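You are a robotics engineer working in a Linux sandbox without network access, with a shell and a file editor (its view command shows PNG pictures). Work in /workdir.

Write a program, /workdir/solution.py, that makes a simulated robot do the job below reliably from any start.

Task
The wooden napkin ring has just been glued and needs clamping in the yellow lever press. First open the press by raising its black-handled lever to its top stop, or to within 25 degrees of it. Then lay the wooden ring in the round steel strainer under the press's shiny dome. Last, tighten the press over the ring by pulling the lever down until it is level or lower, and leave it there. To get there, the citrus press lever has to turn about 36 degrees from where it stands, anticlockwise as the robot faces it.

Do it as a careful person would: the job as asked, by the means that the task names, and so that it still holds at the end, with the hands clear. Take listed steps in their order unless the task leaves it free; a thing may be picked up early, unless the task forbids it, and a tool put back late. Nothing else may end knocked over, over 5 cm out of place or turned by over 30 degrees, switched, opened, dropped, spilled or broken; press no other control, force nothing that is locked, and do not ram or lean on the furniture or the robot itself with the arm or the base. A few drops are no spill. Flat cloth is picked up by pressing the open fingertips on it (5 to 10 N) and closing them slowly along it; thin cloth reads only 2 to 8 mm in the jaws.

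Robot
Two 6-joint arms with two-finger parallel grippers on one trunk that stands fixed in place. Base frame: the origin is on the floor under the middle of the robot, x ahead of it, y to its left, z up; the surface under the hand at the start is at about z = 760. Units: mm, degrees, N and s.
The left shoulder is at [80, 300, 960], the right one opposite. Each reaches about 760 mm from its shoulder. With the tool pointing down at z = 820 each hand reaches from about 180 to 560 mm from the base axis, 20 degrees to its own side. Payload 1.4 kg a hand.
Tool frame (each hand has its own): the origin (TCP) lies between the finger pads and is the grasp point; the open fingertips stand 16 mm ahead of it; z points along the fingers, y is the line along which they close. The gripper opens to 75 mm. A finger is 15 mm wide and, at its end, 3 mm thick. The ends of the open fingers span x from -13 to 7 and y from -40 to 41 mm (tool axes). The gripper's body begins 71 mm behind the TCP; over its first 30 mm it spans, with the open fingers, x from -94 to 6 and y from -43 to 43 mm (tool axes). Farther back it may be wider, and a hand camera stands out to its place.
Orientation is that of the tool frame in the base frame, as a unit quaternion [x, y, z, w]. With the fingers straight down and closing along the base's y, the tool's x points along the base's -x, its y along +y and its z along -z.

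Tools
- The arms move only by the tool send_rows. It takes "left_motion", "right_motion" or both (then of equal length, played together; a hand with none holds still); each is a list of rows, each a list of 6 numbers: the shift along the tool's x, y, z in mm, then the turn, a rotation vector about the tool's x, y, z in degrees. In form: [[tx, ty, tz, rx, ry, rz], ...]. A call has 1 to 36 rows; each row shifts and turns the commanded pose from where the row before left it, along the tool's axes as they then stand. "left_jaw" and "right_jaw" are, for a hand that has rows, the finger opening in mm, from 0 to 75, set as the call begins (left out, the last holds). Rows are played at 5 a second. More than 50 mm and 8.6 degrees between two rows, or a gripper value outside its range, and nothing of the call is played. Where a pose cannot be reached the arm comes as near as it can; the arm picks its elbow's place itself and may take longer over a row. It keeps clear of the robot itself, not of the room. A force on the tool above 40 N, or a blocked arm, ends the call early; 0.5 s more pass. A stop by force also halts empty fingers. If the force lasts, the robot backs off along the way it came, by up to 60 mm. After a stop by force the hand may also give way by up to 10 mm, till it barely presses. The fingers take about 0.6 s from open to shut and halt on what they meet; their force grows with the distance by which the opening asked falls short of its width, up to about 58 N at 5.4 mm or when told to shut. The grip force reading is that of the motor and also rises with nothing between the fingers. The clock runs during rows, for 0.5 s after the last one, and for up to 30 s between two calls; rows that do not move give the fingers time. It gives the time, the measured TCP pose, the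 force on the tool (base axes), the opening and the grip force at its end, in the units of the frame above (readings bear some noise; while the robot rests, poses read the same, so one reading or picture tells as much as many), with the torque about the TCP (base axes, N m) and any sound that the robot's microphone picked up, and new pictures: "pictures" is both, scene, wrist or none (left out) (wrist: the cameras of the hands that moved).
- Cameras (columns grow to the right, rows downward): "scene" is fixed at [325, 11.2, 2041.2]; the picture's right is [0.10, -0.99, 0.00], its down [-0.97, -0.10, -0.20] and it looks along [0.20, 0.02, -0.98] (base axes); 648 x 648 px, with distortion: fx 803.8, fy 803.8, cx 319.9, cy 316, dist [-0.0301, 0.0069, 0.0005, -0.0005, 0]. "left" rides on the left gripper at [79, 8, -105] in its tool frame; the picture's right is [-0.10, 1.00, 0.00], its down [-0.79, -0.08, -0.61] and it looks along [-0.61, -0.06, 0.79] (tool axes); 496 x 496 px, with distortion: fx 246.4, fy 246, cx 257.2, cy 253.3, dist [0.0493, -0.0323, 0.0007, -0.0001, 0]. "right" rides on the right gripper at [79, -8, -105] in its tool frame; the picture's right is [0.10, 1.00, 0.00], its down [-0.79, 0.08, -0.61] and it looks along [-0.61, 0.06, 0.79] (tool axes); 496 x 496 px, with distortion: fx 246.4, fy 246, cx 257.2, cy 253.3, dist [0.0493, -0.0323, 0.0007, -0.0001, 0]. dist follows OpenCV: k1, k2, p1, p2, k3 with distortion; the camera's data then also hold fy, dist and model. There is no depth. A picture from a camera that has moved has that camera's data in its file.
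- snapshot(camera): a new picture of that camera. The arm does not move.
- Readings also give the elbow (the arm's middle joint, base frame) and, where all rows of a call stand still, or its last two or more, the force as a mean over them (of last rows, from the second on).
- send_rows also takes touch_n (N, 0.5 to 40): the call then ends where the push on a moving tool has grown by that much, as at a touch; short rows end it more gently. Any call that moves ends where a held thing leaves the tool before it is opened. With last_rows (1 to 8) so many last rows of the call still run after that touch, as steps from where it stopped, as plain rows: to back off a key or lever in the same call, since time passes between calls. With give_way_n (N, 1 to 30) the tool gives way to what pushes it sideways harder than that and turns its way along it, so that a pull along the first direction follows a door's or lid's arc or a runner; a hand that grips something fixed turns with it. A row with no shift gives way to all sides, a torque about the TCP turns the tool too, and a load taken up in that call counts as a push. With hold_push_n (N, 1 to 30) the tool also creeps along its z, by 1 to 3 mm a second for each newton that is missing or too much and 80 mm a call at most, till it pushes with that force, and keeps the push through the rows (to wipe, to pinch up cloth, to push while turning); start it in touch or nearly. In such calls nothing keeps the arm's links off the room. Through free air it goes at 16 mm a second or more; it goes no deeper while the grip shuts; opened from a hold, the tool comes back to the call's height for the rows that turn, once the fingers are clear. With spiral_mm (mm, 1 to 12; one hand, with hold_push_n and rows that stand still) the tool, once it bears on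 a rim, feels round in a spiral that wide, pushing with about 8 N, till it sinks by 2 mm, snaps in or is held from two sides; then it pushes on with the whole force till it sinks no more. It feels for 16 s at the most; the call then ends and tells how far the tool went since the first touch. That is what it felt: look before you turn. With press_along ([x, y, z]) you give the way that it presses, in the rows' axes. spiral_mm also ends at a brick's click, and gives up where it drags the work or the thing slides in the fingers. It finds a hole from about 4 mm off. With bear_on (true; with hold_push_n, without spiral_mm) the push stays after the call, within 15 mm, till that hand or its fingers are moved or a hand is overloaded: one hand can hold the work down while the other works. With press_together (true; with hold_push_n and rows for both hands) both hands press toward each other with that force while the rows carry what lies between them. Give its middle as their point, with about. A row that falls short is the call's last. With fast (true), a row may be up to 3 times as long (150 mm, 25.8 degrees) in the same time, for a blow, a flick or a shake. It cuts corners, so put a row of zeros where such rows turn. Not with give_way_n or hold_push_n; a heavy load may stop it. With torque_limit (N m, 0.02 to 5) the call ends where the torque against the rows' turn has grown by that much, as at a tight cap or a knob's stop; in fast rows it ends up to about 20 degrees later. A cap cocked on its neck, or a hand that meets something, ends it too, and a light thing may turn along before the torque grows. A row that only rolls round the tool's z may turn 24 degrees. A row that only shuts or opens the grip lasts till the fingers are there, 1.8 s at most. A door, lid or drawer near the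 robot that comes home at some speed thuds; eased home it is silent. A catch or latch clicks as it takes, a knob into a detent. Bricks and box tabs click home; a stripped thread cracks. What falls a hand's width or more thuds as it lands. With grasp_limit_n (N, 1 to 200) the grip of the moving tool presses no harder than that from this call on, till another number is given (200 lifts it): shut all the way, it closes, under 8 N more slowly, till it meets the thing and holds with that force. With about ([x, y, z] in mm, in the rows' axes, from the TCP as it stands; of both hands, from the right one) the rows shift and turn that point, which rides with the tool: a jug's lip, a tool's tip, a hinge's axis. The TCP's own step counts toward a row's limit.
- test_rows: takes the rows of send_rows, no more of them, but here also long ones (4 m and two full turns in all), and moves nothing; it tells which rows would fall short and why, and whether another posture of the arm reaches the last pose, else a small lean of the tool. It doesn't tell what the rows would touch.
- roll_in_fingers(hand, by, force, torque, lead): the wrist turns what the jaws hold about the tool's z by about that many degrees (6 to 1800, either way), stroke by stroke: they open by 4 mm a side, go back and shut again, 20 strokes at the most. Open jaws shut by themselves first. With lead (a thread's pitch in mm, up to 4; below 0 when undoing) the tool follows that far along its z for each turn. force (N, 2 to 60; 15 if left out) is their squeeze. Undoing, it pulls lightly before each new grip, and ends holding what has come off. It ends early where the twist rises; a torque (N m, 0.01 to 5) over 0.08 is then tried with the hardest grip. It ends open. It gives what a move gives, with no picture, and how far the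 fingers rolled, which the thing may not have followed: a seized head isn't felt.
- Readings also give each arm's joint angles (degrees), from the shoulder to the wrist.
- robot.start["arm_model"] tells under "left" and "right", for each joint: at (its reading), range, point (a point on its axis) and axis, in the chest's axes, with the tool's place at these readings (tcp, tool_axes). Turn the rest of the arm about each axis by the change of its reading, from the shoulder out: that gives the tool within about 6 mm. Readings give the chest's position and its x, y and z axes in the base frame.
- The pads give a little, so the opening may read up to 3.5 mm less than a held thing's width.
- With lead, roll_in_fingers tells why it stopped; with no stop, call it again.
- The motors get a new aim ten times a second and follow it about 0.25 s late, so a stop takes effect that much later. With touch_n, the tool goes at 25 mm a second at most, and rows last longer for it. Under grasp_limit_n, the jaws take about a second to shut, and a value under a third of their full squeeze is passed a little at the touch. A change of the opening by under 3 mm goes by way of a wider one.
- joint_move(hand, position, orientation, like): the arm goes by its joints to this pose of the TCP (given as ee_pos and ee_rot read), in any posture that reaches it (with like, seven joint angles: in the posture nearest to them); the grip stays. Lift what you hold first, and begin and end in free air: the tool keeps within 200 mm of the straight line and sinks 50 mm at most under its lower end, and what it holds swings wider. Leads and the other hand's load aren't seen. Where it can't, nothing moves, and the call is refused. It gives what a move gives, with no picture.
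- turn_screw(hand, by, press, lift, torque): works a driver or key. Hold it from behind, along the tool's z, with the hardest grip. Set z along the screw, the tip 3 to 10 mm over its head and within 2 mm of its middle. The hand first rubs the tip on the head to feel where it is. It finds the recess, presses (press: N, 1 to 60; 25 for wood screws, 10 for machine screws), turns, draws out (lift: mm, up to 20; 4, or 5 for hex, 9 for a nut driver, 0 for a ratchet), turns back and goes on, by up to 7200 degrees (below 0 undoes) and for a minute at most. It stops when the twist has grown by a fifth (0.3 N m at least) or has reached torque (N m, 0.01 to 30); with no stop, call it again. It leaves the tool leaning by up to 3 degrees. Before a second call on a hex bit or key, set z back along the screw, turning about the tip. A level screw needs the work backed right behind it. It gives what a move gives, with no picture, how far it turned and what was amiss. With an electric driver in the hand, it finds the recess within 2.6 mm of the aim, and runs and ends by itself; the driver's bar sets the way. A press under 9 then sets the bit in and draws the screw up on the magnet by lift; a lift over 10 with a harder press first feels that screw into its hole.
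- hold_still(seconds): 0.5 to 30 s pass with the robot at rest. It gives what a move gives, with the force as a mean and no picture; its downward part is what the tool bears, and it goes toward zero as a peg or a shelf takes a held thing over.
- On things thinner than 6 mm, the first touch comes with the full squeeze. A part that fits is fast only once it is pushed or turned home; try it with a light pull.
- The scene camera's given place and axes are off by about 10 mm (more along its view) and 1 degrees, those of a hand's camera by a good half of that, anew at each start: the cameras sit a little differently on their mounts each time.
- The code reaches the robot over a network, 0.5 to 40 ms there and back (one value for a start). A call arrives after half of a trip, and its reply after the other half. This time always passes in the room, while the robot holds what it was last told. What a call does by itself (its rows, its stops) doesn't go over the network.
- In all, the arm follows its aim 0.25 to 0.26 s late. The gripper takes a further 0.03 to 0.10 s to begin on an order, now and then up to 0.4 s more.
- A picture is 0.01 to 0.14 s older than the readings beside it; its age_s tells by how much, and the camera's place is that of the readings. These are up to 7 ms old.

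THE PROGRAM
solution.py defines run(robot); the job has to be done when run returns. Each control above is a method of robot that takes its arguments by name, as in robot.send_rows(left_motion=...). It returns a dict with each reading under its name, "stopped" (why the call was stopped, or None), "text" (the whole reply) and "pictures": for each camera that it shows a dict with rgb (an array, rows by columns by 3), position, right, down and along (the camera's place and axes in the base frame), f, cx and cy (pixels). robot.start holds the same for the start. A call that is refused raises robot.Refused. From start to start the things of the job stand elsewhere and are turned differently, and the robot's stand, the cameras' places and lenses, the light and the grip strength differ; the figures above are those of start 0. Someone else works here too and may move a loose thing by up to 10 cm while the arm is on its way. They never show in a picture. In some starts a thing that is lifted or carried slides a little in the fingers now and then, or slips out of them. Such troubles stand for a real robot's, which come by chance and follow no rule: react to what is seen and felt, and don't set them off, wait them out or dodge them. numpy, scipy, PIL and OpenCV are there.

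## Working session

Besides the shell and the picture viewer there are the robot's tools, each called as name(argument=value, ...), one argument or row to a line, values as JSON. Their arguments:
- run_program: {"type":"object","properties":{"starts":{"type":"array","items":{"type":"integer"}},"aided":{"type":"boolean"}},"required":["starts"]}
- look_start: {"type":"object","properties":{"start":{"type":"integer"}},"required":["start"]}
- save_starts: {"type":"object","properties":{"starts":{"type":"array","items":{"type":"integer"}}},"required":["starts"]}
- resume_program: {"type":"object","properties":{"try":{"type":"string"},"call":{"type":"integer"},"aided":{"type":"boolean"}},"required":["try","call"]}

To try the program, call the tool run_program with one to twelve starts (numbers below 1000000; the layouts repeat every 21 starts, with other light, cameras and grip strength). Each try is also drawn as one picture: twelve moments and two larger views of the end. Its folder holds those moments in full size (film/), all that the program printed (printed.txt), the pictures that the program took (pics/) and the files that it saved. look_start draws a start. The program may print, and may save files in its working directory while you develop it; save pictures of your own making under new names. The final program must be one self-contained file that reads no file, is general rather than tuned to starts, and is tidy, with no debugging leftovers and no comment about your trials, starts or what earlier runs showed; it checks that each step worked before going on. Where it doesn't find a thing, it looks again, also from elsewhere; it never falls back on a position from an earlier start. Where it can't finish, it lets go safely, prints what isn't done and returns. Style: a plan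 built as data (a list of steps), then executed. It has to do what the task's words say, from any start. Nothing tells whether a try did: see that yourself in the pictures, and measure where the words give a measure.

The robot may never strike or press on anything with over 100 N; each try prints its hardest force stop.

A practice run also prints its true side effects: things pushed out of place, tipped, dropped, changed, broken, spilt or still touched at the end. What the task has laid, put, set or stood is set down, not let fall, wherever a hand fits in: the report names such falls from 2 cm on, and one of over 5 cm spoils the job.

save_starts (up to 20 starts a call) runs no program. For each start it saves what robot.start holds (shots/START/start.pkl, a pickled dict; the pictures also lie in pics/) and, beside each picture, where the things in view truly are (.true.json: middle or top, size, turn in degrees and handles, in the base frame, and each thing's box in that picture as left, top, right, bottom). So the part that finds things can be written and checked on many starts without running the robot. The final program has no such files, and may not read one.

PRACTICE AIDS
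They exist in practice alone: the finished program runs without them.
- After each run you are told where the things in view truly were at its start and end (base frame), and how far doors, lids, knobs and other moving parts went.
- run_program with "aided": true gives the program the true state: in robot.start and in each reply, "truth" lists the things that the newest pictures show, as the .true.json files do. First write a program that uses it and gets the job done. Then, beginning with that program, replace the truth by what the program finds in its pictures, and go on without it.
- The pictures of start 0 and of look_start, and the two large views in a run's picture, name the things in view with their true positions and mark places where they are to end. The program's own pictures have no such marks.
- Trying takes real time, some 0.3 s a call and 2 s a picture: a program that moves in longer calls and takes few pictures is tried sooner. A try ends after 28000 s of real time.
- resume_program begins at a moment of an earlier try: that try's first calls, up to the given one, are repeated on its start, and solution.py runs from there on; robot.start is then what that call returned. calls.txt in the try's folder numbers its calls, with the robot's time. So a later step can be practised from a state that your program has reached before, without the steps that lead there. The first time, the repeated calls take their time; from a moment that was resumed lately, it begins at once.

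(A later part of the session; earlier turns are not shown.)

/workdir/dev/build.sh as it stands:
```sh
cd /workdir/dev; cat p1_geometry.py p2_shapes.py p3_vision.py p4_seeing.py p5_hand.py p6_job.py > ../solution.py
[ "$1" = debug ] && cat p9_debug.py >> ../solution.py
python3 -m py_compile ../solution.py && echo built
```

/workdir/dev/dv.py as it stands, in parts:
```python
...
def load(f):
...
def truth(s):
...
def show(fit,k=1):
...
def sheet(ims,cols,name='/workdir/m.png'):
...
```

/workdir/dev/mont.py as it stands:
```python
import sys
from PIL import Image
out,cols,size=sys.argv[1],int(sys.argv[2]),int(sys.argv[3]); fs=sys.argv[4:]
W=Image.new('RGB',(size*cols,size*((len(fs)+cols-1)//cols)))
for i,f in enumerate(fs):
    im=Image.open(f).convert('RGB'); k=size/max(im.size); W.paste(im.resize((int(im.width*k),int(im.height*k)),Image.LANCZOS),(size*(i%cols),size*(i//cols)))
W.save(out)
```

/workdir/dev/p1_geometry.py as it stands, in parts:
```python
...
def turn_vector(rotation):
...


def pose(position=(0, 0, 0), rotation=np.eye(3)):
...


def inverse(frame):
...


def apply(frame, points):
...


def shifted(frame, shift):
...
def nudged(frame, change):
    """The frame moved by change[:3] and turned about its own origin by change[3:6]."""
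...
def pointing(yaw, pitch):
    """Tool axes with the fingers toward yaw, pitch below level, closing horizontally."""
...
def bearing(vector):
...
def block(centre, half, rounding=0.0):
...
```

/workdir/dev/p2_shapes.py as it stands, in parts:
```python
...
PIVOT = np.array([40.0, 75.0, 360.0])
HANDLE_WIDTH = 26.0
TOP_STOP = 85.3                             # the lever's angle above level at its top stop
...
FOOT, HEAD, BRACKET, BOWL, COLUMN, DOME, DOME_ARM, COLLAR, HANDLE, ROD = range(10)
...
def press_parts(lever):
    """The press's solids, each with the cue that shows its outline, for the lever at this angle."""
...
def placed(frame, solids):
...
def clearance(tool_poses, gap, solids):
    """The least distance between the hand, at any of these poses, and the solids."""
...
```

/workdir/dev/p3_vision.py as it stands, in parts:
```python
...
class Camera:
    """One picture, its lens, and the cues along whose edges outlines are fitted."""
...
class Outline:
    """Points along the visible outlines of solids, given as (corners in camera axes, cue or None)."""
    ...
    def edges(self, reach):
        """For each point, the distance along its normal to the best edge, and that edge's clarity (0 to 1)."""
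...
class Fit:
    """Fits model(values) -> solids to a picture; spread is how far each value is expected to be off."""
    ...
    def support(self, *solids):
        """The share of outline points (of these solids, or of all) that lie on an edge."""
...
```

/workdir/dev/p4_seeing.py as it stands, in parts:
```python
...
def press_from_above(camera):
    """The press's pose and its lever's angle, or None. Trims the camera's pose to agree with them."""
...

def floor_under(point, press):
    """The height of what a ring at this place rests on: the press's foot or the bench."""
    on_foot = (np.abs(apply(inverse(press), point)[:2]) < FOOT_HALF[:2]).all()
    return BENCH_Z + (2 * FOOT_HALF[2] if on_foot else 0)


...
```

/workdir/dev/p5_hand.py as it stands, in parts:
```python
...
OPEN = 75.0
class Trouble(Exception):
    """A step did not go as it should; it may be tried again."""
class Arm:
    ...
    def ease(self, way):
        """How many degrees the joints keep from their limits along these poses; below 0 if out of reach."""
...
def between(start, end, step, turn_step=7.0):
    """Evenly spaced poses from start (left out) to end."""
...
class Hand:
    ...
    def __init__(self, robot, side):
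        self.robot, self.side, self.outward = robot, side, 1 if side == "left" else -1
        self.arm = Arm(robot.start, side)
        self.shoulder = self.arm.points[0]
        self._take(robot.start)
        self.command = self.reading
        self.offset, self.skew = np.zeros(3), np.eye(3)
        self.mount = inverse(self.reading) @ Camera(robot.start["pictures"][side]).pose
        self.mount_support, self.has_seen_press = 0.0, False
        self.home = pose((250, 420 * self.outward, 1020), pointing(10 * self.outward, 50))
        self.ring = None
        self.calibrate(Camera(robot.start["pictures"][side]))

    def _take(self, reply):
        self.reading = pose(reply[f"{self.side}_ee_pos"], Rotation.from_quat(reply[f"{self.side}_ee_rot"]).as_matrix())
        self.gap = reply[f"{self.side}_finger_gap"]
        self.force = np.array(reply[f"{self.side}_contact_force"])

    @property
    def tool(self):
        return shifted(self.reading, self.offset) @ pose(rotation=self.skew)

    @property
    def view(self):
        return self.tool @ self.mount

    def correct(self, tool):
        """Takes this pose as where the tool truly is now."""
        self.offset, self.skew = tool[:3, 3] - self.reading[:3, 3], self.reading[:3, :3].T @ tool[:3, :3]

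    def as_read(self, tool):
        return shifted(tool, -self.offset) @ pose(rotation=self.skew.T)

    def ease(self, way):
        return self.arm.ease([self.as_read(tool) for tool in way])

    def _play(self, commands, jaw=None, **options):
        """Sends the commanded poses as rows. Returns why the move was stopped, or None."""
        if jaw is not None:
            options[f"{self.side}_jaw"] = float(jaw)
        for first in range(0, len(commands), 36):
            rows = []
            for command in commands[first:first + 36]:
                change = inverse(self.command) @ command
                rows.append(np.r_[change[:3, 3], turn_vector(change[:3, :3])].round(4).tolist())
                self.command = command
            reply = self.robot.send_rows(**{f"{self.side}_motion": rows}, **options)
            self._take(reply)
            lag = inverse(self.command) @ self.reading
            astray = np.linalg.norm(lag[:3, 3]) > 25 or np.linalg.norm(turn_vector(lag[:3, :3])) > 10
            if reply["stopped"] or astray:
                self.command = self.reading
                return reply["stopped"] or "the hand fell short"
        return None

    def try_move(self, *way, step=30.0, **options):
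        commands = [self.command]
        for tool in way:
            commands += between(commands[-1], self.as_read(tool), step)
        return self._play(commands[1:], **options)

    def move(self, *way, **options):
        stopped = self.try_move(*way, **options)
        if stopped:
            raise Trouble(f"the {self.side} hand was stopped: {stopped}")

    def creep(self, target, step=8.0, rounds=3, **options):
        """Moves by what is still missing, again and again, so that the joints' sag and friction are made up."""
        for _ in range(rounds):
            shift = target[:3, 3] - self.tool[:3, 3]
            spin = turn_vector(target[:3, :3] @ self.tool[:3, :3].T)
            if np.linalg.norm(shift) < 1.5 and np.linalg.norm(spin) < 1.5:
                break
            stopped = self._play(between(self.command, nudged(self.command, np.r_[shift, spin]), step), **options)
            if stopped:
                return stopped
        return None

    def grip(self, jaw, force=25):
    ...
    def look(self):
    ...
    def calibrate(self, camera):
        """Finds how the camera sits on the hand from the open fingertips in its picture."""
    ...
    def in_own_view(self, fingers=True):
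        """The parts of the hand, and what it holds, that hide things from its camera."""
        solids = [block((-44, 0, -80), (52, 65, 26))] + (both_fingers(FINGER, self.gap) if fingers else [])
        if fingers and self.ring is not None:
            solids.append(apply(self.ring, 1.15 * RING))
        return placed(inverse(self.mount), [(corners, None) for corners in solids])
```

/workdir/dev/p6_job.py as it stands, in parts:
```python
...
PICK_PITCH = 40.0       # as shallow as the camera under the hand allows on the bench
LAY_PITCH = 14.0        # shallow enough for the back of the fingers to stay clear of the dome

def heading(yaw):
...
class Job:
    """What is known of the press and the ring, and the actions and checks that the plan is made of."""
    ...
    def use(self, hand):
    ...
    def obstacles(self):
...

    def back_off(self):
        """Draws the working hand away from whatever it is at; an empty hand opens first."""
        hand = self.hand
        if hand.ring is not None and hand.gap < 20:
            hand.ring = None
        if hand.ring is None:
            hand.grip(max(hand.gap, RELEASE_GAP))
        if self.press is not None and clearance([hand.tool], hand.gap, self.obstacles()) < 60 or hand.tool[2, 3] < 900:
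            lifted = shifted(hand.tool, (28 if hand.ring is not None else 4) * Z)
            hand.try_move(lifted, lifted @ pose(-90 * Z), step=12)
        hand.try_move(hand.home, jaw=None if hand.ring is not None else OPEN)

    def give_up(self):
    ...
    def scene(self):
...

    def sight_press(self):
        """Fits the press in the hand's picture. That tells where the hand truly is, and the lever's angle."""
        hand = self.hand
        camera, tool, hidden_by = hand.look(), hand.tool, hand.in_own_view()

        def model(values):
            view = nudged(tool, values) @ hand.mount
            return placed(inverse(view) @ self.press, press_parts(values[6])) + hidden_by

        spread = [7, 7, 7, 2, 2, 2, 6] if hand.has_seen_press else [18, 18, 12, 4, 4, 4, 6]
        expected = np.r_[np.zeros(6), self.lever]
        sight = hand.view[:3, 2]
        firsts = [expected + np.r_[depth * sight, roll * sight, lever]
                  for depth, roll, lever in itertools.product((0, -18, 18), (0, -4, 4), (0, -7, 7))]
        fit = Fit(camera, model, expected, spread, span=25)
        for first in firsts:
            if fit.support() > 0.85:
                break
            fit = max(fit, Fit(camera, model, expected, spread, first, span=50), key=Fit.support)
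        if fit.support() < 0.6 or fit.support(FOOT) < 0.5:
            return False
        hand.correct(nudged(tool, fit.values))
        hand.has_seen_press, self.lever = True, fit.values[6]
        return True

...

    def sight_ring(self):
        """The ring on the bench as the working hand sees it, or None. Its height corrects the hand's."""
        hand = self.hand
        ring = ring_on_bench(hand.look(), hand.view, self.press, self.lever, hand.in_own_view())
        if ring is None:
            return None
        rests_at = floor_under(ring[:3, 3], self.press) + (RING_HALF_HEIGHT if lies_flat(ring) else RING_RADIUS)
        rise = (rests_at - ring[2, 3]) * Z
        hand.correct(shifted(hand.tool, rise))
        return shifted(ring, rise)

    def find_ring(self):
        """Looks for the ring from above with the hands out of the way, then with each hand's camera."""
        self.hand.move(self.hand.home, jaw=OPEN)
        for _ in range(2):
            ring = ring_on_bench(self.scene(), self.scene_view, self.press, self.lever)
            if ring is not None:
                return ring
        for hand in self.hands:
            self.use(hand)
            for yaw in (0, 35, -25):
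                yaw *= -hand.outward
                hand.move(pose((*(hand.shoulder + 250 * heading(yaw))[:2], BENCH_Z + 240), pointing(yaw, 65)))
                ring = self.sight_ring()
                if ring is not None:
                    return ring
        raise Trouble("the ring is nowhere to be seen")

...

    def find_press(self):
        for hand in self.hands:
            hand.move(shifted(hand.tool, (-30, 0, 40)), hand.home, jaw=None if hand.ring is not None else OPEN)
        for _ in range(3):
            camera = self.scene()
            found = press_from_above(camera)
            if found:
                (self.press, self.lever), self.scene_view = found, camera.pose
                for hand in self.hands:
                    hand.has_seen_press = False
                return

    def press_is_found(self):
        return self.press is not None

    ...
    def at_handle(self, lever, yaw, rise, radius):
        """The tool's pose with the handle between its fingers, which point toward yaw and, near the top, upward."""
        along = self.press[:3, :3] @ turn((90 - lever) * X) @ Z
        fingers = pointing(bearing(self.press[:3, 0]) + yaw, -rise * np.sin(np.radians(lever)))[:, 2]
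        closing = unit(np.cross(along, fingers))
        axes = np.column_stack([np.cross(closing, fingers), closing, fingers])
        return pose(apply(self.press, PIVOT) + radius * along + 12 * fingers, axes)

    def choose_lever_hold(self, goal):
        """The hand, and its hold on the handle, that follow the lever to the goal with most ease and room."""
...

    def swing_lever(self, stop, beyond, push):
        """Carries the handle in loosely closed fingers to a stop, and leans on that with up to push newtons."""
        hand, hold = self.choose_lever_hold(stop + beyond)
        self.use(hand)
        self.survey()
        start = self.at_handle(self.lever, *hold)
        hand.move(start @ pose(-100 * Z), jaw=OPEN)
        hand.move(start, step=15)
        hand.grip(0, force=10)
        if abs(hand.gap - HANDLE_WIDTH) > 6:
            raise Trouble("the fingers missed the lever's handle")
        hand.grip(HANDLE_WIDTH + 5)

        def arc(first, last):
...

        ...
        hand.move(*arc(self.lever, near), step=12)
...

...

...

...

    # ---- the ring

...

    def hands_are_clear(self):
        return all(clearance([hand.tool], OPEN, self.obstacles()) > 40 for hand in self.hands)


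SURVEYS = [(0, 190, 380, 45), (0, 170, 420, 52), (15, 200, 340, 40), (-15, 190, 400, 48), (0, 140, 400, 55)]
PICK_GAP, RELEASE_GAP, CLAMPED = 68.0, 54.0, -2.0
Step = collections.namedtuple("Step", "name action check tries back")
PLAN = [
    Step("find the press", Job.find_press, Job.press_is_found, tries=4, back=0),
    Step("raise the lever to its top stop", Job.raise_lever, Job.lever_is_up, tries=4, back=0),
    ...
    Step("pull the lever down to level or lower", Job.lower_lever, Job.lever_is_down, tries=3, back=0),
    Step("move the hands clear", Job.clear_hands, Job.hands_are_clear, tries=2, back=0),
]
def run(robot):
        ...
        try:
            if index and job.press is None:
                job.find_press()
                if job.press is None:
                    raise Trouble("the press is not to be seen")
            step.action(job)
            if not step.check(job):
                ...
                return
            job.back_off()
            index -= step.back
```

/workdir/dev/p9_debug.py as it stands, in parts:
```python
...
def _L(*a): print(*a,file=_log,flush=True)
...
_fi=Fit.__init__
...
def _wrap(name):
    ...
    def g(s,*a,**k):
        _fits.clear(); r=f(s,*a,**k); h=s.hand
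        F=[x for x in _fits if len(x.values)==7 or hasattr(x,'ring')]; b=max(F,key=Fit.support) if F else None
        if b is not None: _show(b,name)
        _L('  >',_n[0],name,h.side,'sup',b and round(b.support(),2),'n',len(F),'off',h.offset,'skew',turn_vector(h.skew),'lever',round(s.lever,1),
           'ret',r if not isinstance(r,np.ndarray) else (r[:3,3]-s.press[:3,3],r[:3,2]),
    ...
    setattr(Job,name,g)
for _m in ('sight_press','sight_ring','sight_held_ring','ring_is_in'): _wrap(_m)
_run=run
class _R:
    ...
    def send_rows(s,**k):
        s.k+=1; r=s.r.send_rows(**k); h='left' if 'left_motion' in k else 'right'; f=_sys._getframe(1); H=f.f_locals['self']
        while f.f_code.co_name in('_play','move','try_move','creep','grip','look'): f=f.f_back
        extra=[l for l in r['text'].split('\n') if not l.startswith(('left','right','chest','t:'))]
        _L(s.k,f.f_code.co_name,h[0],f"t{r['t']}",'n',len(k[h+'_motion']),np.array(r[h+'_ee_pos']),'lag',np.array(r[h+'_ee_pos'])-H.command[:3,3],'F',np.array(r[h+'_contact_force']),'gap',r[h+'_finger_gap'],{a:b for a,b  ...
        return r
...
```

```bash
cd /workdir/dev; python3 - <<'E'
s=open('p5_hand.py').read()
a=s.index("    def _play"); b=s.index("    def creep")
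new='''    @property
    def lag(self):
        """How far the hand is from where it was sent, a degree counting as 3 mm."""
        miss = inverse(self.command) @ self.reading
        return max(np.linalg.norm(miss[:3, 3]), 3 * np.linalg.norm(turn_vector(miss[:3, :3])))

    def _play(self, commands, jaw=None, **options):
        """Sends the commanded poses as rows. Returns why the move was stopped, or None."""
        if jaw is not None:
            options[f"{self.side}_jaw"] = float(jaw)
        for first in range(0, len(commands), 36):
            rows = []
            for command in commands[first:first + 36]:
                change = inverse(self.command) @ command
                rows.append(np.r_[change[:3, 3], turn_vector(change[:3, :3])].round(4).tolist())
                self.command = command
            reply = self.robot.send_rows(**{f"{self.side}_motion": rows}, **options)
            self._take(reply)
            if reply["stopped"]:
                self.command = self.reading
                return reply["stopped"]
        return None

    def try_move(self, *way, step=30.0, **options):
        """A move that may end against something. Returns why it was stopped, or None."""
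        commands = [self.command]
        for tool in way:
            commands += between(commands[-1], self.as_read(tool), step)
        return self._play(commands[1:], **options)

    def move(self, *way, **options):
        """A move through free air."""
        for _ in range(2):
            stopped = self.try_move(*way, **options)
            if stopped:
                raise Trouble(f"the {self.side} hand was stopped: {stopped}")
            if self.lag < 18:
                return
            self.command, way = self.reading, way[-1:]
        raise Trouble(f"the {self.side} hand fell short")

'''
s=s[:a]+new+s[b:]
s=s.replace("solids = [block((-44, 0, -80), (52, 65, 26))]","solids = [block((-44, 0, -87), (51, 65, 24))]")
s=s.replace('''        self.mount = inverse(self.reading) @ Camera(robot.start["pictures"][side]).pose
''','''        self.lens = Camera(robot.start["pictures"][side])
        self.mount = inverse(self.reading) @ self.lens.pose
''')
s=s.replace('''self.calibrate(Camera(robot.start["pictures"][side]))''','self.calibrate(self.lens)')
s=s.replace('''    def as_read(self, tool):''','''    def forget(self):
        self.offset, self.skew, self.has_seen_press = np.zeros(3), np.eye(3), False

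    def as_read(self, tool):''')
s=s.replace('''        self.offset, self.skew = np.zeros(3), np.eye(3)
''','''        self.forget()
''').replace("self.mount_support, self.has_seen_press = 0.0, False","self.mount_support = 0.0")
open('p5_hand.py','w').write(s)

s=open('p4_seeing.py').read()
a=s.index("def floor_under")
new='''def best_lever(camera, solids_at, levers):
    """Of these lever angles, the one at which the press's moving parts lie best on edges."""
    def merit(lever):
        outline = Outline(camera, solids_at(lever))
        distances, clarity = outline.edges(3)
        weights = np.select([outline.solid == HANDLE, outline.solid >= DOME], [2, 1])
        return (clarity * (np.abs(distances) < 2) - 0.5) @ weights

    return max(levers, key=merit)


'''
s=s[:a]+new+s[a:]
open('p4_seeing.py','w').write(s)

s=open('p6_job.py').read()
a=s.index("    def sight_press"); b=s.index("    def sight_ring")
new='''    def press_seen_from(self, tool, lever, shown=range(ROD)):
        """The press in the axes of the working hand's camera, with cues on the parts to be shown."""
        parts = [(corners, cue if part in shown else None) for part, (corners, cue) in enumerate(press_parts(lever))]
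        return placed(inverse(tool @ self.hand.mount) @ self.press, parts) + self.hand.in_own_view()

    def sight_press(self):
        """Fits the press in the hand's picture. That tells where the hand truly is, and the lever's angle."""
        hand = self.hand
        camera, tool, sight = hand.look(), hand.tool, hand.view[:3, 2]
        spread = [8, 8, 8, 2, 2, 2] if hand.has_seen_press else [18, 18, 12, 4, 4, 4]
        fits = []
        for depth, roll in itertools.product((0, -18, 18), (0, -4, 4)):
            fits.append(Fit(camera, lambda values: self.press_seen_from(nudged(tool, values), self.lever, range(DOME)),
                            np.zeros(6), spread, np.r_[depth * sight, roll * sight], span=50 if fits else 25))
            if fits[-1].support() > 0.85:
                break
        standing = max(fits, key=Fit.support)
        if standing.support() < 0.6 or standing.support(FOOT) < 0.5:
            return False
        lever = best_lever(camera, lambda lever: self.press_seen_from(nudged(tool, standing.values), lever),
                           np.arange(-12, TOP_STOP + 3, 1.5))
        fit = Fit(camera, lambda values: self.press_seen_from(nudged(tool, values), values[6]),
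                  np.r_[np.zeros(6), lever], spread + [3], np.r_[standing.values, lever], reaches=(4, 3, 2, 2))
        hand.correct(nudged(tool, fit.values))
        hand.has_seen_press, self.lever = True, fit.values[6]
        return True

    def sight_handle(self):
        """Fits the lever's handle in the hand's picture from close by, and corrects the hand's place by it."""
        hand = self.hand
        camera, tool, expected = hand.look(), hand.tool, np.r_[np.zeros(6), self.lever]
        fit = max((Fit(camera, lambda values: self.press_seen_from(nudged(tool, values), values[6], [HANDLE]),
                       expected, [7, 7, 7, 1, 1, 1, 1.5], expected + np.r_[depth * tool[:3, 2], 0, 0, 0, 0], span=45)
                   for depth in (0, -15, 15)), key=Fit.support)
        if fit.support() < 0.6:
            return False
        hand.correct(nudged(tool, fit.values))
        self.lever = fit.values[6]
        return True

    def viewpoints(self):
        """Poses from which the working hand sees the whole press, those that show most of it first."""
        middle, found = apply(self.press, (0, -55, 0)), []
        for swing, (distance, height, pitch) in itertools.product((0, 12, -12, 24, -24), SURVEYS):
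            yaw = bearing(middle - self.hand.shoulder) + swing
            tool = pose(middle - distance * heading(yaw) + height * Z, pointing(yaw, pitch))
            if self.hand.ease([tool]) > 3 and clearance([tool], OPEN, self.obstacles()) > 60:
                shown = np.bincount(Outline(self.hand.lens, self.press_seen_from(tool, self.lever)).solid, minlength=ROD)
                found.append((shown.sum() + 3 * (shown[HANDLE] + shown[HEAD]) - abs(swing), tool))
        return [tool for _, tool in sorted(found, key=lambda view: -view[0])]

    def survey(self):
        """Looks at the whole press with the working hand, from further places if need be."""
        for tool in self.viewpoints()[:3]:
            self.travel(tool)
            if self.sight_press():
                return
        raise Trouble("the press is not where it was seen")

'''
s=s[:a]+new+s[b:]
s=s.replace('''    def back_off(self):''','''    def travel(self, tool, **options):
        """Takes the working hand to a pose: straight, or drawn back toward the robot where the press is near."""
        hand = self.hand
        needed = min(40, clearance([hand.tool, tool], OPEN, self.obstacles())) - 5
        for drawn in (0, 50, 100):
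            way = [hand.tool, *(shifted(end, -drawn * X) for end in (hand.tool, tool) if drawn), tool]
            poses = [between(first, last, 25) for first, last in zip(way, way[1:])]
            if clearance(sum(poses, []), OPEN, self.obstacles()) > needed:
                break
        hand.move(*way[1:], **options)

    def back_off(self):''')
s=s.replace('''                for hand in self.hands:
                    hand.has_seen_press = False
''','''                for hand in self.hands:
                    hand.forget()
''')
a=s.index("    def swing_lever"); b=s.index("    # ---- the ring")
new='''    def take_handle(self, hold):
        """Closes the working hand loosely round the lever's handle."""
        hand = self.hand
        self.travel(self.at_handle(self.lever, *hold) @ pose(-90 * Z), jaw=OPEN)
        if not self.sight_handle():
            raise Trouble("the lever's handle is not where it was seen")
        there = self.at_handle(self.lever, *hold)
        hand.move(there @ pose(-50 * Z), step=15)
        if hand.try_move(there, step=10, touch_n=20) or hand.lag > 15:
            raise Trouble("the hand met something on its way to the handle")
        hand.grip(0, force=10)
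        if abs(hand.gap - HANDLE_WIDTH) > 6:
            raise Trouble("the fingers missed the lever's handle")
        hand.grip(HANDLE_WIDTH + 5)

    def swing_lever(self, stop, beyond):
        """Carries the handle along its arc, and so far beyond the stop that the soft arm leans on it."""
        hand, hold = self.choose_lever_hold(stop + beyond)
        self.use(hand)
        self.survey()
        self.take_handle(hold)
        levers = np.linspace(self.lever, stop, 2 + int(abs(stop - self.lever) / 3))
        for stretch in np.array_split(levers, 1 + len(levers) // 6):
            stopped = hand.try_move(*(self.at_handle(lever, *hold) for lever in stretch), step=10)
            self.lever = stretch[-1]
            if stopped or hand.lag > 22:
                break
        else:
            hand.try_move(self.at_handle(stop + beyond, *hold), step=4, touch_n=25)
        hand.try_move(hand.tool, step=8)
        hand.grip(OPEN)
        hand.move(hand.tool @ pose(-100 * Z), step=20)

    def raise_lever(self):
        self.swing_lever(TOP_STOP, 3 + self.firmness)

    def lever_is_up(self):
        self.survey()
        return self.lever > TOP_STOP - (3 if self.firmness < 2 else 10)

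    def lower_lever(self):
        self.swing_lever(CLAMPED, -6 - 2 * self.firmness)

    def lever_is_down(self):
        self.survey()
        return self.lever <= 0

'''
s=s[:a]+new+s[b:]
s=s.replace("SURVEYS = [(0, 190, 380, 45), (0, 170, 420, 52), (15, 200, 340, 40), (-15, 190, 400, 48), (0, 140, 400, 55)]","SURVEYS = [(190, 380, 45), (190, 440, 50), (190, 500, 54), (150, 420, 52)]")
open('p6_job.py','w').write(s)
s=open('p9_debug.py').read()
s=s.replace("('sight_press','sight_ring'","('sight_press','sight_handle','sight_ring'")
s=s.replace("b=max(F,key=Fit.support) if F else None","b=max(F,key=Fit.support) if F else (max(_fits,key=Fit.support) if _fits else None)").replace("'n',len(F)","'n',len(_fits),'H',b and round(b.support(HANDLE),2)")
s=s.replace("'look'): f=f.f_back","'look','travel'): f=f.f_back").replace("'F',np.array(r[h+'_contact_force'])","round(float(np.degrees((Rotation.from_quat(r[h+'_ee_rot'])*Rotation.from_matrix(H.command[:3,:3]).inv()).magnitude())),1),'F',np.array(r[h+'_contact_force'])")
open('p9_debug.py','w').write(s)
E
cat > t12.py <<'E'
for f in ('p1_geometry','p2_shapes','p3_vision','p4_seeing','p5_hand','p6_job','dv'): exec(open(f+'.py').read())
import time
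class R: pass
_f=[];_fi=Fit.__init__
def _fi2(s,*a,**k): _fi(s,*a,**k); _f.append(s)
Fit.__init__=_fi2
ims=[]
items=[('005_start0/pics/008_left',0,33,'p'),('005_start0/pics/020_left',0,33,'p'),('005_start0/pics/035_left',0,50,'p'),('005_start0/pics/048_left',0,50,'p'),('003_start10/pics/006_right',10,39,'h'),('003_start10/pics/007_right',10,37,'h'),('003_start10/pics/024_right',10,60,'p'),('003_start10/pics/025_right',10,85,'p')]+[(f'004_start{s}/pics/002_right',s,33,'p') for s in (0,2,8,14,16)]
for n,s,lev,kind in items:
    r=R(); r.start=pickle.load(open(f'../shots/{s}/start.pkl','rb')); T=truth(s)
    j=Job(r); j.press=pose((*T['citrus press']['centre'][:2],760)); j.lever=lev
    j.hand=h=j.hands['left' in n]; c=Camera(load('../runs/'+n))
    M0=inverse(h.reading)@h.lens.pose; h.reading=c.pose@inverse(M0); h.look=lambda c=c:c
    t=time.time(); _f.clear(); ok=j.sight_press() if kind=='p' else j.sight_handle(); b=_f[-1] if kind=='p' else max(_f,key=Fit.support)
    print(n,ok,len(_f),round(j.lever,1),h.offset,turn_vector(h.skew),round(b.support(),2),round(b.support(HANDLE),2),round(time.time()-t,1)); ims.append(show(b))
sheet(ims[:8],4)
t=time.time(); print([ (v[:3,3]-j.press[:3,3]) for v in j.viewpoints()[:3]],time.time()-t)
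E
python3 t12.py
```

```text
005_start0/pics/008_left True 2 39.7 [  2.6   9.6 -11.2] [-3.4  3.8 -0.4] 0.77 0.69 0.4
005_start0/pics/020_left True 2 36.0 [ -6.9  42.2 -12.3] [1.7 3.8 4.5] 0.83 0.89 0.4
005_start0/pics/035_left True 5 61.8 [-10.3  41.6 -10.7] [1.2 3.3 4.9] 0.79 0.5 0.5
005_start0/pics/048_left True 5 61.9 [-10.9  41.8 -10.4] [1.1 3.2 5.1] 0.8 0.5 0.6
003_start10/pics/006_right True 3 38.7 [  4.7  -8.4 -12.5] [ 0.8 -0.  -1.2] 0.89 0.89 0.1
003_start10/pics/007_right True 3 38.2 [  5.1  -6.5 -12.9] [ 0.3 -0.2 -0.5] 0.96 0.96 0.1
003_start10/pics/024_right True 2 74.2 [-1.3 -5.1 -7.1] [ 0.8  1.3 -0.2] 0.96 1.0 0.4
003_start10/pics/025_right True 2 74.1 [ 1.2 -5.6 -7.9] [ 1.1  1.4 -0.5] 0.91 0.0 0.4
004_start0/pics/002_right True 2 40.3 [-2.9 -1.1  0.9] [0.2 0.4 0.2] 0.88 0.63 0.4
004_start2/pics/002_right True 2 39.4 [-0.4 -7.6 -5.1] [ 0.   2.9 -3.8] 0.84 1.0 0.4
004_start8/pics/002_right True 2 39.4 [-5.1 -5.4  0.1] [-0.4  0.9 -0.4] 0.85 0.42 0.3
004_start14/pics/002_right True 2 39.5 [-9.7  1.5  9.6] [-0.5 -2.3  2.6] 0.83 1.0 0.4
004_start16/pics/002_right True 2 39.7 [-4.1 -8.3 -6.2] [-0.4  2.3 -1.4] 0.8 0.77 0.4
[array([-190. ,  -51.1,  380. ]), array([-186.6,  -90.7,  380. ]), array([-175.1, -128.7,  380. ])] 0.2653799057006836
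```

View /workdir/m.png

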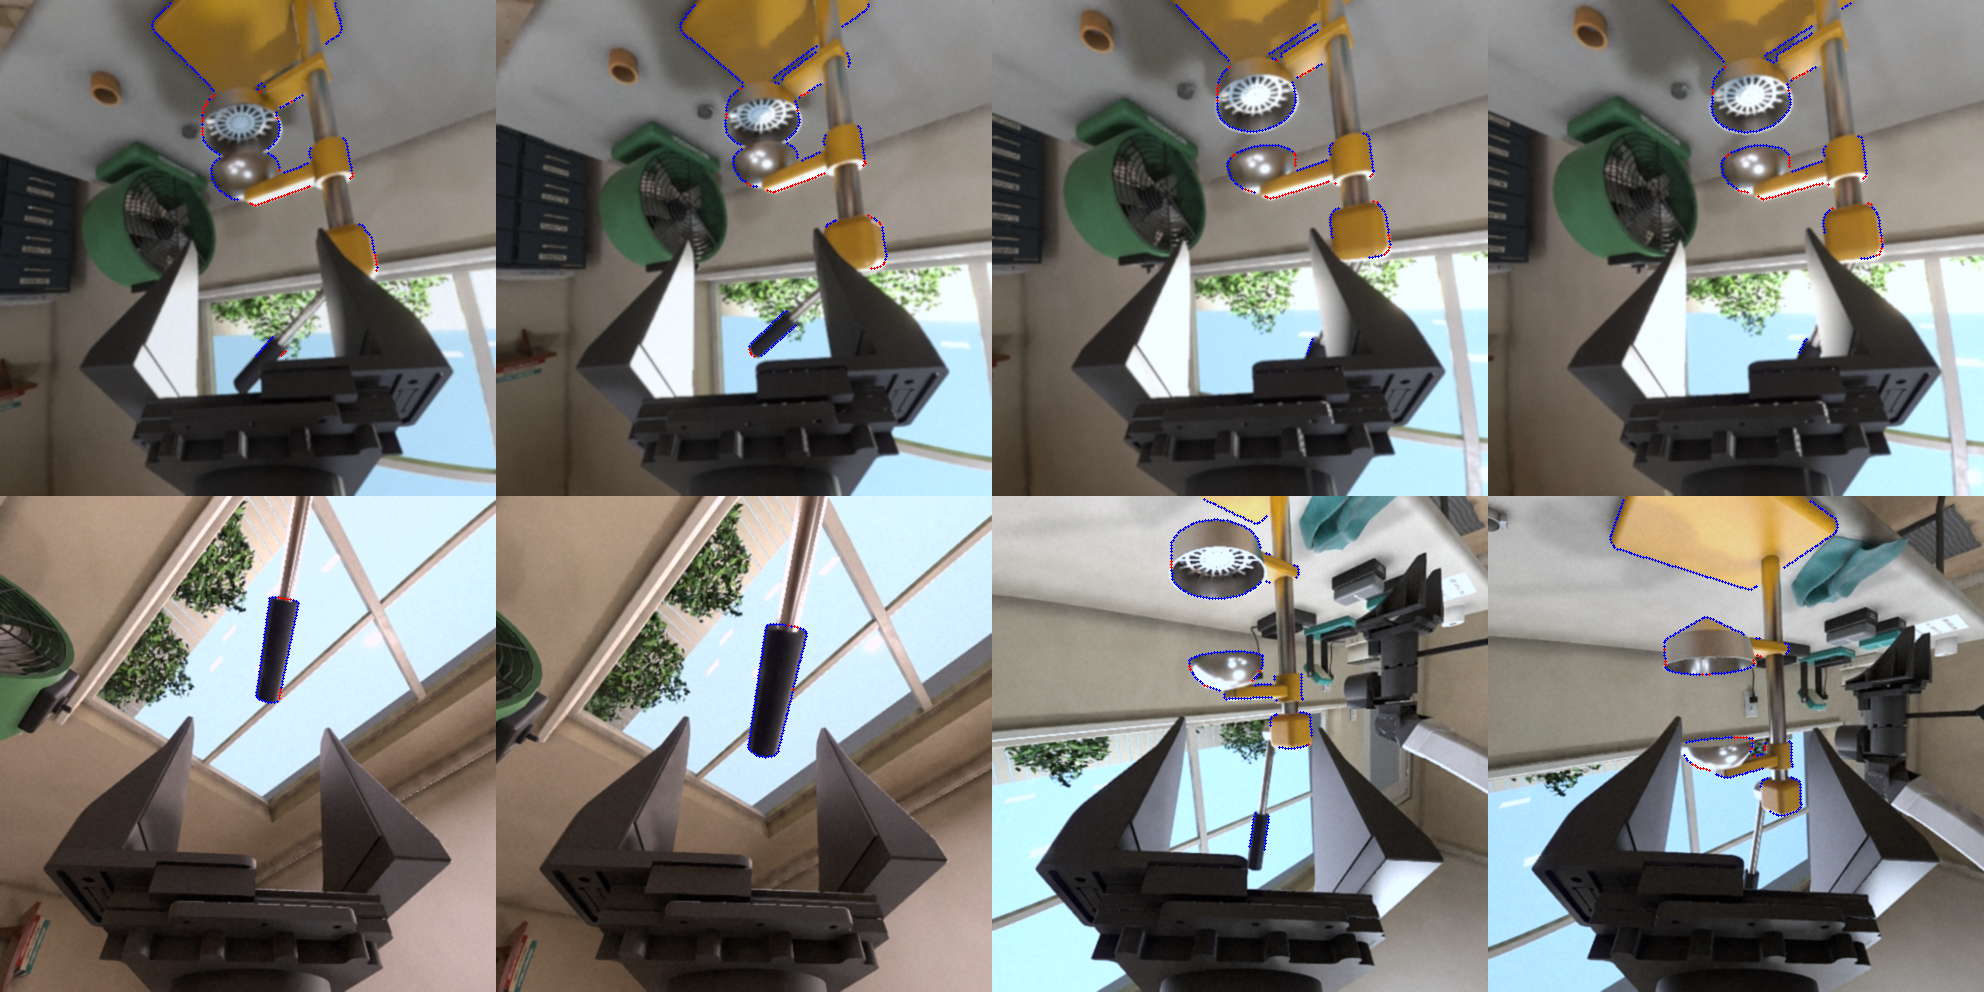

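```bash
cd /workdir/dev; python3 - <<'E'
s=open('p6_job.py').read()
a=s.index("    def find_press"); b=s.index("    def press_is_found")
new='''    def park_hands(self):
        for hand in self.hands:
            hand.move(shifted(hand.tool, (-30, 0, 40)), hand.home, jaw=OPEN)

    def hands_are_parked(self):
        return all(np.linalg.norm((hand.tool - hand.home)[:3, 3]) < 40 for hand in self.hands)

    def find_press(self):
        for _ in range(3):
            camera = self.scene()
            found = press_from_above(camera)
            if found:
                (self.press, self.lever), self.scene_view = found, camera.pose
                for hand in self.hands:
                    hand.forget()
                return

'''
s=s[:a]+new+s[b:]
a=s.index("    def hands_are_clear"); b=s.index("SURVEYS =")
s=s[:a].rstrip()+"\n\n\n"+s[b:]
s=s.replace("Job.clear_hands, Job.hands_are_clear","Job.clear_hands, Job.hands_are_parked")
s=s.replace('''    Step("find the press"''','''    Step("move the hands out of the way", Job.park_hands, Job.hands_are_parked, tries=2, back=0),
    Step("find the press"''')
s=s.replace('''            if index and job.press is None:
                job.find_press()
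                if job.press is None:
                    raise Trouble("the press is not to be seen")
''','')
s=s.replace('''            job.back_off()
            index -= step.back''','''            job.back_off()
            job.find_press()
            index -= step.back''')
s=s.replace('''        hand.try_move(hand.home, jaw=None if hand.ring is not None else OPEN)
''','''        hand.command = hand.reading if hand.lag > 18 else hand.command
        hand.try_move(hand.home, jaw=None if hand.ring is not None else OPEN)
''')
open('p6_job.py','w').write(s)
E
bash build.sh debug
```

```text
built
```

run_program(
  starts=[0],
)

```text
start 0: the program ran to its end; ended at 150 s after 83 calls; force stops 0; side effects: none; picture: runs/006_start0/film.png
truly, at the start (base frame, mm): citrus press lever middle [597.0, 24.0, 1202.0], turned to 46.3 degrees (shut 0.0, open 100.0); napkin ring middle [489.0, -201.0, 774.0], turned 70.0 degrees; shop towel middle [457.0, 273.0, 769.0], its own corners [[499.0, 294.0, 761.0], [517.0, 375.0, 762.0], [345.0, 301.0, 748.0], [394.0, 182.0, 762.0]], 60% lying open; gray battery pack middle [550.0, 500.0, 789.0], turned -95.0 degrees; citrus press middle [557.0, 50.0, 952.0], turned 0.0 degrees; hose clamp middle [657.0, -177.0, 766.0], turned 90.0 degrees; press cup middle [557.0, 44.0, 1001.0], slid to 51.0 (shut 0.0, open 110.0); fan rotor middle [720.0, -370.0, 935.0], turned to 0.0 degrees (shut 0.0, open 360.0); axial fan middle [720.0, -380.0, 930.0], turned -180.0 degrees; teal battery pack middle [540.0, 650.0, 789.0], turned -95.0 degrees; axial fan dial middle [720.0, -380.0, 1109.0], turned to 0.0 degrees (shut 0.0, open 90.0)
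truly, at the end (base frame, mm): citrus press lever middle [597.0, 29.0, 1207.0], turned to 43.4 degrees (shut 0.0, open 100.0); napkin ring middle [489.0, -201.0, 774.0], turned 70.0 degrees; press strainer top [557.0, 15.0, 906.0], turned 0.0 degrees; shop towel middle [457.0, 273.0, 769.0], its own corners [[499.0, 294.0, 761.0], [517.0, 375.0, 762.0], [345.0, 301.0, 748.0], [394.0, 182.0, 762.0]], 60% lying open; gray battery pack middle [550.0, 500.0, 789.0], turned -95.0 degrees
truly, parts that move: citrus press lever turns from 0 (shut) to 100 (open) degrees: 46.3 at the start, 43.2 to 46.3 on the way, 43.4 at the end; press cup slides from 0 (shut) to 110 (open) mm: 51 at the start, 47.6 to 51 on the way, 47.7 at the end; fan rotor turns from 0 (shut) to 360 (open) degrees: 0 at the start, 0 to 0 on the way, 0 at the end; axial fan dial turns from 0 (shut) to 90 (open) degrees: 0 at the start, 0 to 0 on the way, 0 at the end
done: move the hands out of the way
done: find the press
trouble with 'raise the lever to its top stop': its check failed
trouble with 'raise the lever to its top stop': its check failed
trouble with 'raise the lever to its top stop': its check failed
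trouble with 'raise the lever to its top stop': its check failed
not done: raise the lever to its top stop; pick up the ring; lay the ring in the strainer; pull the lever down to level or lower; move the hands clear
```

```bash
cd /workdir/runs/006_start0; head -34 log.txt | cut -c1-230; python3 /workdir/dev/mont.py /workdir/m.png 3 500 fit01.jpg fit02.jpg fit03.jpg
```

```text
1 park_hands r t2.5 n 9 [ 252.2 -421.8 1023.3] lag [ 2.2 -1.8  3.3] 0.5 F [1.  0.9 1.5] gap 75.0 {'right_jaw': 75.0} 
2 park_hands l t4.9 n 9 [ 248.1  418.2 1023.5] lag [-1.9 -1.8  3.5] 0.4 F [2.9 0.9 3.9] gap 75.0 {'left_jaw': 75.0} 
4 use r t7.8 n 1 [ 252.  -421.6 1023. ] lag [ 2.  -1.6  3. ] 0.5 F [ 0.8 -1.   1.1] gap 75.0  
5 survey l t11.2 n 13 [ 405.8   95.4 1142.5] lag [-0.4  1.5  2.5] 0.9 F [-6.3  3.8 -7.6] gap 75.0  
6 sight_press l t12.0 n 1 [ 406.    95.2 1142.6] lag [-0.2  1.3  2.6] 0.7 F [-2.9  2.4 -4.5] gap 75.0  
  > 1 sight_press left sup 0.82 n 2 H 1.0 off [ 14.3  11.9 -11.5] skew [-3.3  3.5 -0.3] lever 39.5 ret True held None 
8 take_handle l t15.3 n 11 [ 518.1  -22.1 1232.4] lag [-0.   1.7 -0.8] 0.2 F [-6.3  7.8 -3.8] gap 75.0 {'left_jaw': 75.0} 
9 sight_handle l t16.0 n 1 [ 517.8  -22.4 1233.1] lag [-0.3  1.4 -0.1] 0.2 F [-2.7  4.1 -2. ] gap 75.0  
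  > 2 sight_handle left sup 0.96 n 3 H 0.96 off [ 16.5   4.3 -17.5] skew [-3.   3.1  0.1] lever 41.9 ret True held None 
11 take_handle l t17.4 n 3 [ 553.4   -9.8 1254.5] lag [-2.1  1.7  3.3] 0.5 F [-2.8  1.6 -0.9] gap 75.0  
12 take_handle l t19.9 n 5 [ 602.6  -12.6 1264.7] lag [-2.1 -0.8  4.8] 0.6 F [-8.2  5.4 -5.3] gap 75.0 {'touch_n': 20} 
13 take_handle l t24.5 n 3 [ 604.1  -15.5 1262.5] lag [-0.6 -3.7  2.6] 0.5 F [-0.2 -0.3 -0.6] gap 24.1 {'grasp_limit_n': 10, 'left_jaw': 0.0} 
14 take_handle l t25.8 n 3 [ 604.2  -15.4 1262.8] lag [-0.5 -3.6  2.9] 0.5 F [ 0.6 -1.4  0.4] gap 30.6 {'grasp_limit_n': 25, 'left_jaw': 31.0} 
15 swing_lever l t27.6 n 6 [ 609.6   -5.7 1256. ] lag [  4.8 -28.2 -34. ] 6.4 F [ 12.9 -13.5   4.7] gap 31.5  
16 swing_lever l t29.7 n 6 [ 608.8   -9.6 1253.3] lag [-0.8 -3.9 -2.7] 1.1 F [ 1.9 -2.   1.4] gap 30.9  ['stopped in row 6 (left hand): the held thing left the tool; the commanded pose is now the measured one']
17 swing_lever l t31.3 n 3 [ 608.9   -9.7 1253.1] lag [ 0.1 -0.1 -0.2] 0.0 F [ 2.8 -2.3  2. ] gap 74.5 {'grasp_limit_n': 25, 'left_jaw': 75.0} 
18 swing_lever l t32.8 n 5 [ 513.1   -1.4 1232.7] lag [ 2.7 -0.7 -5.6] 0.7 F [ 5.2 -5.6  3.4] gap 74.5  
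19 survey l t35.7 n 10 [ 391.9   87.3 1153.6] lag [ 2.2 -2.3 -3.9] 0.4 F [-3.3  1.3 -5.7] gap 74.5  
20 sight_press l t36.5 n 1 [ 391.6   87.3 1153.9] lag [ 1.9 -2.3 -3.6] 0.4 F [ 0.2 -1.  -0.3] gap 74.5  
  > 3 sight_press left sup 0.81 n 10 H 0.96 off [ 13.8  10.1 -12.9] skew [-3.   3.9 -0.1] lever 40.2 ret True held None 
22 back_off l t38.4 n 3 [ 391.6   87.3 1154. ] lag [ 1.9 -2.3 -3.5] 0.4 F [ 0.6 -0.7 -0.4] gap 74.5 {'grasp_limit_n': 25, 'left_jaw': 74.5} 
23 back_off l t41.5 n 13 [ 234.8  411.5 1032.6] lag [-1.4  1.6 -0.3] 0.4 F [ 1.5 -1.9  0.7] gap 74.5 {'left_jaw': 75.0} 
25 survey l t47.6 n 13 [ 405.8   97.  1140.3] lag [-0.4  3.1  0.3] 0.9 F [-4.2  2.9 -6.8] gap 74.5  
26 sight_press l t48.3 n 1 [ 405.8   96.9 1140.5] lag [-0.4  3.   0.5] 0.9 F [-2.6  3.2 -4. ] gap 74.5  
  > 4 sight_press left sup 0.79 n 2 H 0.75 off [ 15.2  11.7 -11.4] skew [-3.2  3.6 -0.3] lever 40.5 ret True held None 
28 take_handle l t51.6 n 11 [ 518.6  -19.  1233.5] lag [ 1.2  2.7 -1.5] 0.5 F [-2.3  3.3 -1. ] gap 74.5 {'left_jaw': 75.0} 
29 sight_handle l t52.3 n 1 [ 518.5  -19.  1233.5] lag [ 1.1  2.7 -1.5] 0.5 F [-2.7  3.5 -2.3] gap 74.5  
  > 5 sight_handle left sup 1.0 n 3 H 1.0 off [ 20.3   0.2 -13.4] skew [-2.8  3.9  0.1] lever 42.6 ret True held None 
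31 take_handle l t53.7 n 3 [ 549.2   -3.8 1252. ] lag [-2.6  2.1  3.4] 0.7 F [ 0.5 -2.8  1.1] gap 74.5  
32 take_handle l t56.2 n 5 [ 599.1   -3.9 1261.9] lag [-1.9  2.2  4.5] 0.7 F [-5.1  3.5 -1.9] gap 74.5 {'touch_n': 20} 
33 take_handle l t60.8 n 3 [ 600.4   -6.8 1258.6] lag [-0.6 -0.7  1.2] 0.4 F [-4.3  3.4  0.7] gap 24.5 {'grasp_limit_n': 10, 'left_jaw': 0.0} 
34 take_handle l t62.1 n 3 [ 600.4   -6.8 1258.5] lag [-0.6 -0.7  1.1] 0.4 F [-4.7  3.6 -3.9] gap 30.4 {'grasp_limit_n': 25, 'left_jaw': 31.0} 
35 swing_lever l t63.9 n 6 [ 607.5    1.3 1253.9] lag [  6.4 -26.6 -32.8] 6.1 F [ 5.7 -8.8  0. ] gap 31.3  
36 swing_lever l t65.8 n 6 [ 606.8   -2.6 1251.3] lag [-0.7 -3.9 -2.6] 1.3 F [ 3.4 -2.7  2.7] gap 30.8  ['stopped in row 6 (left hand): the held thing left the tool; the commanded pose is now the measured one']
```

View /workdir/m.png

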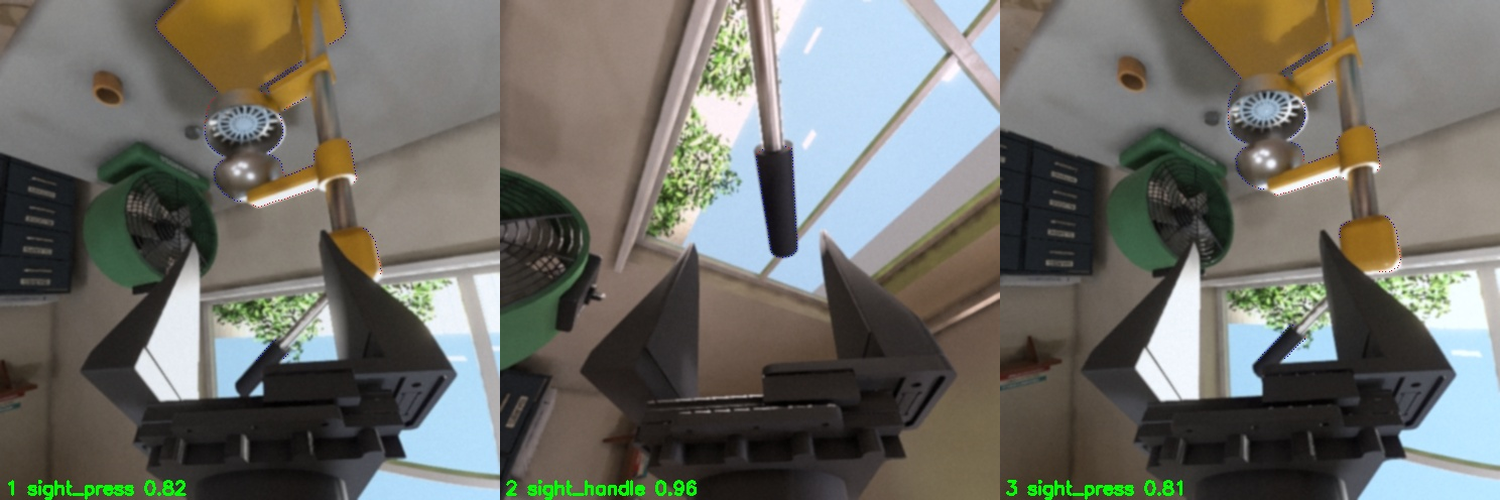

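```bash
cd /workdir/dev
python3 - <<'E'
s=open('p6_job.py').read()
a=s.index("    def take_handle"); b=s.index("    # ---- the ring")
new='''    def take_handle(self, hold):
        """Closes the working hand on the lever's handle."""
        hand, there = self.hand, self.at_handle(self.lever, *hold)
        self.travel(there @ pose(-90 * Z), jaw=OPEN)
        if not self.sight_handle():
            raise Trouble("the lever's handle is not where it was seen")
        hand.move(there @ pose(-50 * Z), step=15)
        if hand.try_move(there, step=10, touch_n=20) or hand.lag > 15:
            raise Trouble("the hand met something on its way to the handle")
        hand.grip(0, force=12)
        if abs(hand.gap - HANDLE_WIDTH) > 6:
            raise Trouble("the fingers missed the lever's handle")
        hand.correct(there)

    def lever_in_hand(self):
        """The lever's angle as told by the place of the hand that holds it."""
        _, across, up = apply(inverse(self.press) @ self.hand.tool, -HANDLE_DEPTH * Z) - PIVOT
        return np.degrees(np.arctan2(up, -across))

    def swing_lever(self, stop, lean):
        """Turns the lever to a stop. The soft arm trails its command; at the stop it comes to trail
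        lean degrees more than on the way, and that ends the swing."""
        sense = np.sign(lean)
        hand, hold = self.choose_lever_hold(stop + 1.5 * lean)
        self.use(hand)
        self.survey()
        self.take_handle(hold)
        sent, trail, free_trail = self.lever, 0, 4
        while sense * (stop - self.lever) > -4 and trail < min(free_trail + abs(lean), 25):
            left = sense * (stop - self.lever)
            levers = sent + sense * np.linspace(0, np.clip(left - 6, 2, 15), 6)
            stopped = hand.try_move(*(self.at_handle(lever, *hold) for lever in levers[1 if left > 10 else -1:]), step=12)
            sent, self.lever = levers[-1], self.lever_in_hand()
            trail = sense * (sent - self.lever)
            if sense * (stop - self.lever) > 5:
                free_trail = trail
            if stopped:
                break
        hand.try_move(hand.tool, step=8)
        hand.grip(OPEN)
        hand.move(hand.tool @ pose(-100 * Z), step=20)

    def raise_lever(self):
        self.swing_lever(TOP_STOP, 2.5 + self.firmness)

    def lever_is_up(self):
        self.survey()
        return self.lever > TOP_STOP - (3 if self.firmness < 2 else 10)

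    def lower_lever(self):
        self.swing_lever(CLAMPED, -7 - 2 * self.firmness)

    def lever_is_down(self):
        self.survey()
        return self.lever <= 0

'''
s=s[:a]+new+s[b:]
s=s.replace("radius * along + 12 * fingers","radius * along + HANDLE_DEPTH * fingers")
s=s.replace("LAY_PITCH = 14.0 ","HANDLE_DEPTH = 12.0     # how far behind the TCP the handle lies in the fingers\nLAY_PITCH = 14.0 ")
old=s[s.index("        camera, tool, expected = hand.look(), hand.tool, np.r_"):s.index("    def viewpoints")]
new='''        camera, tool = hand.look(), hand.tool
        fit = max((Fit(camera, lambda values: self.press_seen_from(nudged(tool, values), self.lever, [HANDLE]),
                       np.zeros(6), [8, 8, 8, 1.5, 1.5, 1.5], np.r_[depth * tool[:3, 2], 0, 0, 0], span=45)
                   for depth in (0, -15, 15)), key=Fit.support)
        if fit.support() > 0.6:
            hand.correct(nudged(tool, fit.values))
        return fit.support() > 0.6

'''
s=s.replace(old,new)
s=s.replace("self.choose_lever_hold(stop + 1.5 * lean)","self.choose_lever_hold(stop + lean + 4 * sense)")
open('p6_job.py','w').write(s)
s=open('p9_debug.py').read()
s=s.replace("_run=run","""_lih=Job.lever_in_hand
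def _lih2(s):
    r=_lih(s); f=_sys._getframe(1).f_locals; _L('     sent',round(f['levers'][-1],1),'read',round(r,1),'trail',round(f['levers'][-1]-r,1)); return r
Job.lever_in_hand=_lih2
_run=run""")
open('p9_debug.py','w').write(s)
E
bash build.sh debug
```

```text
built
```

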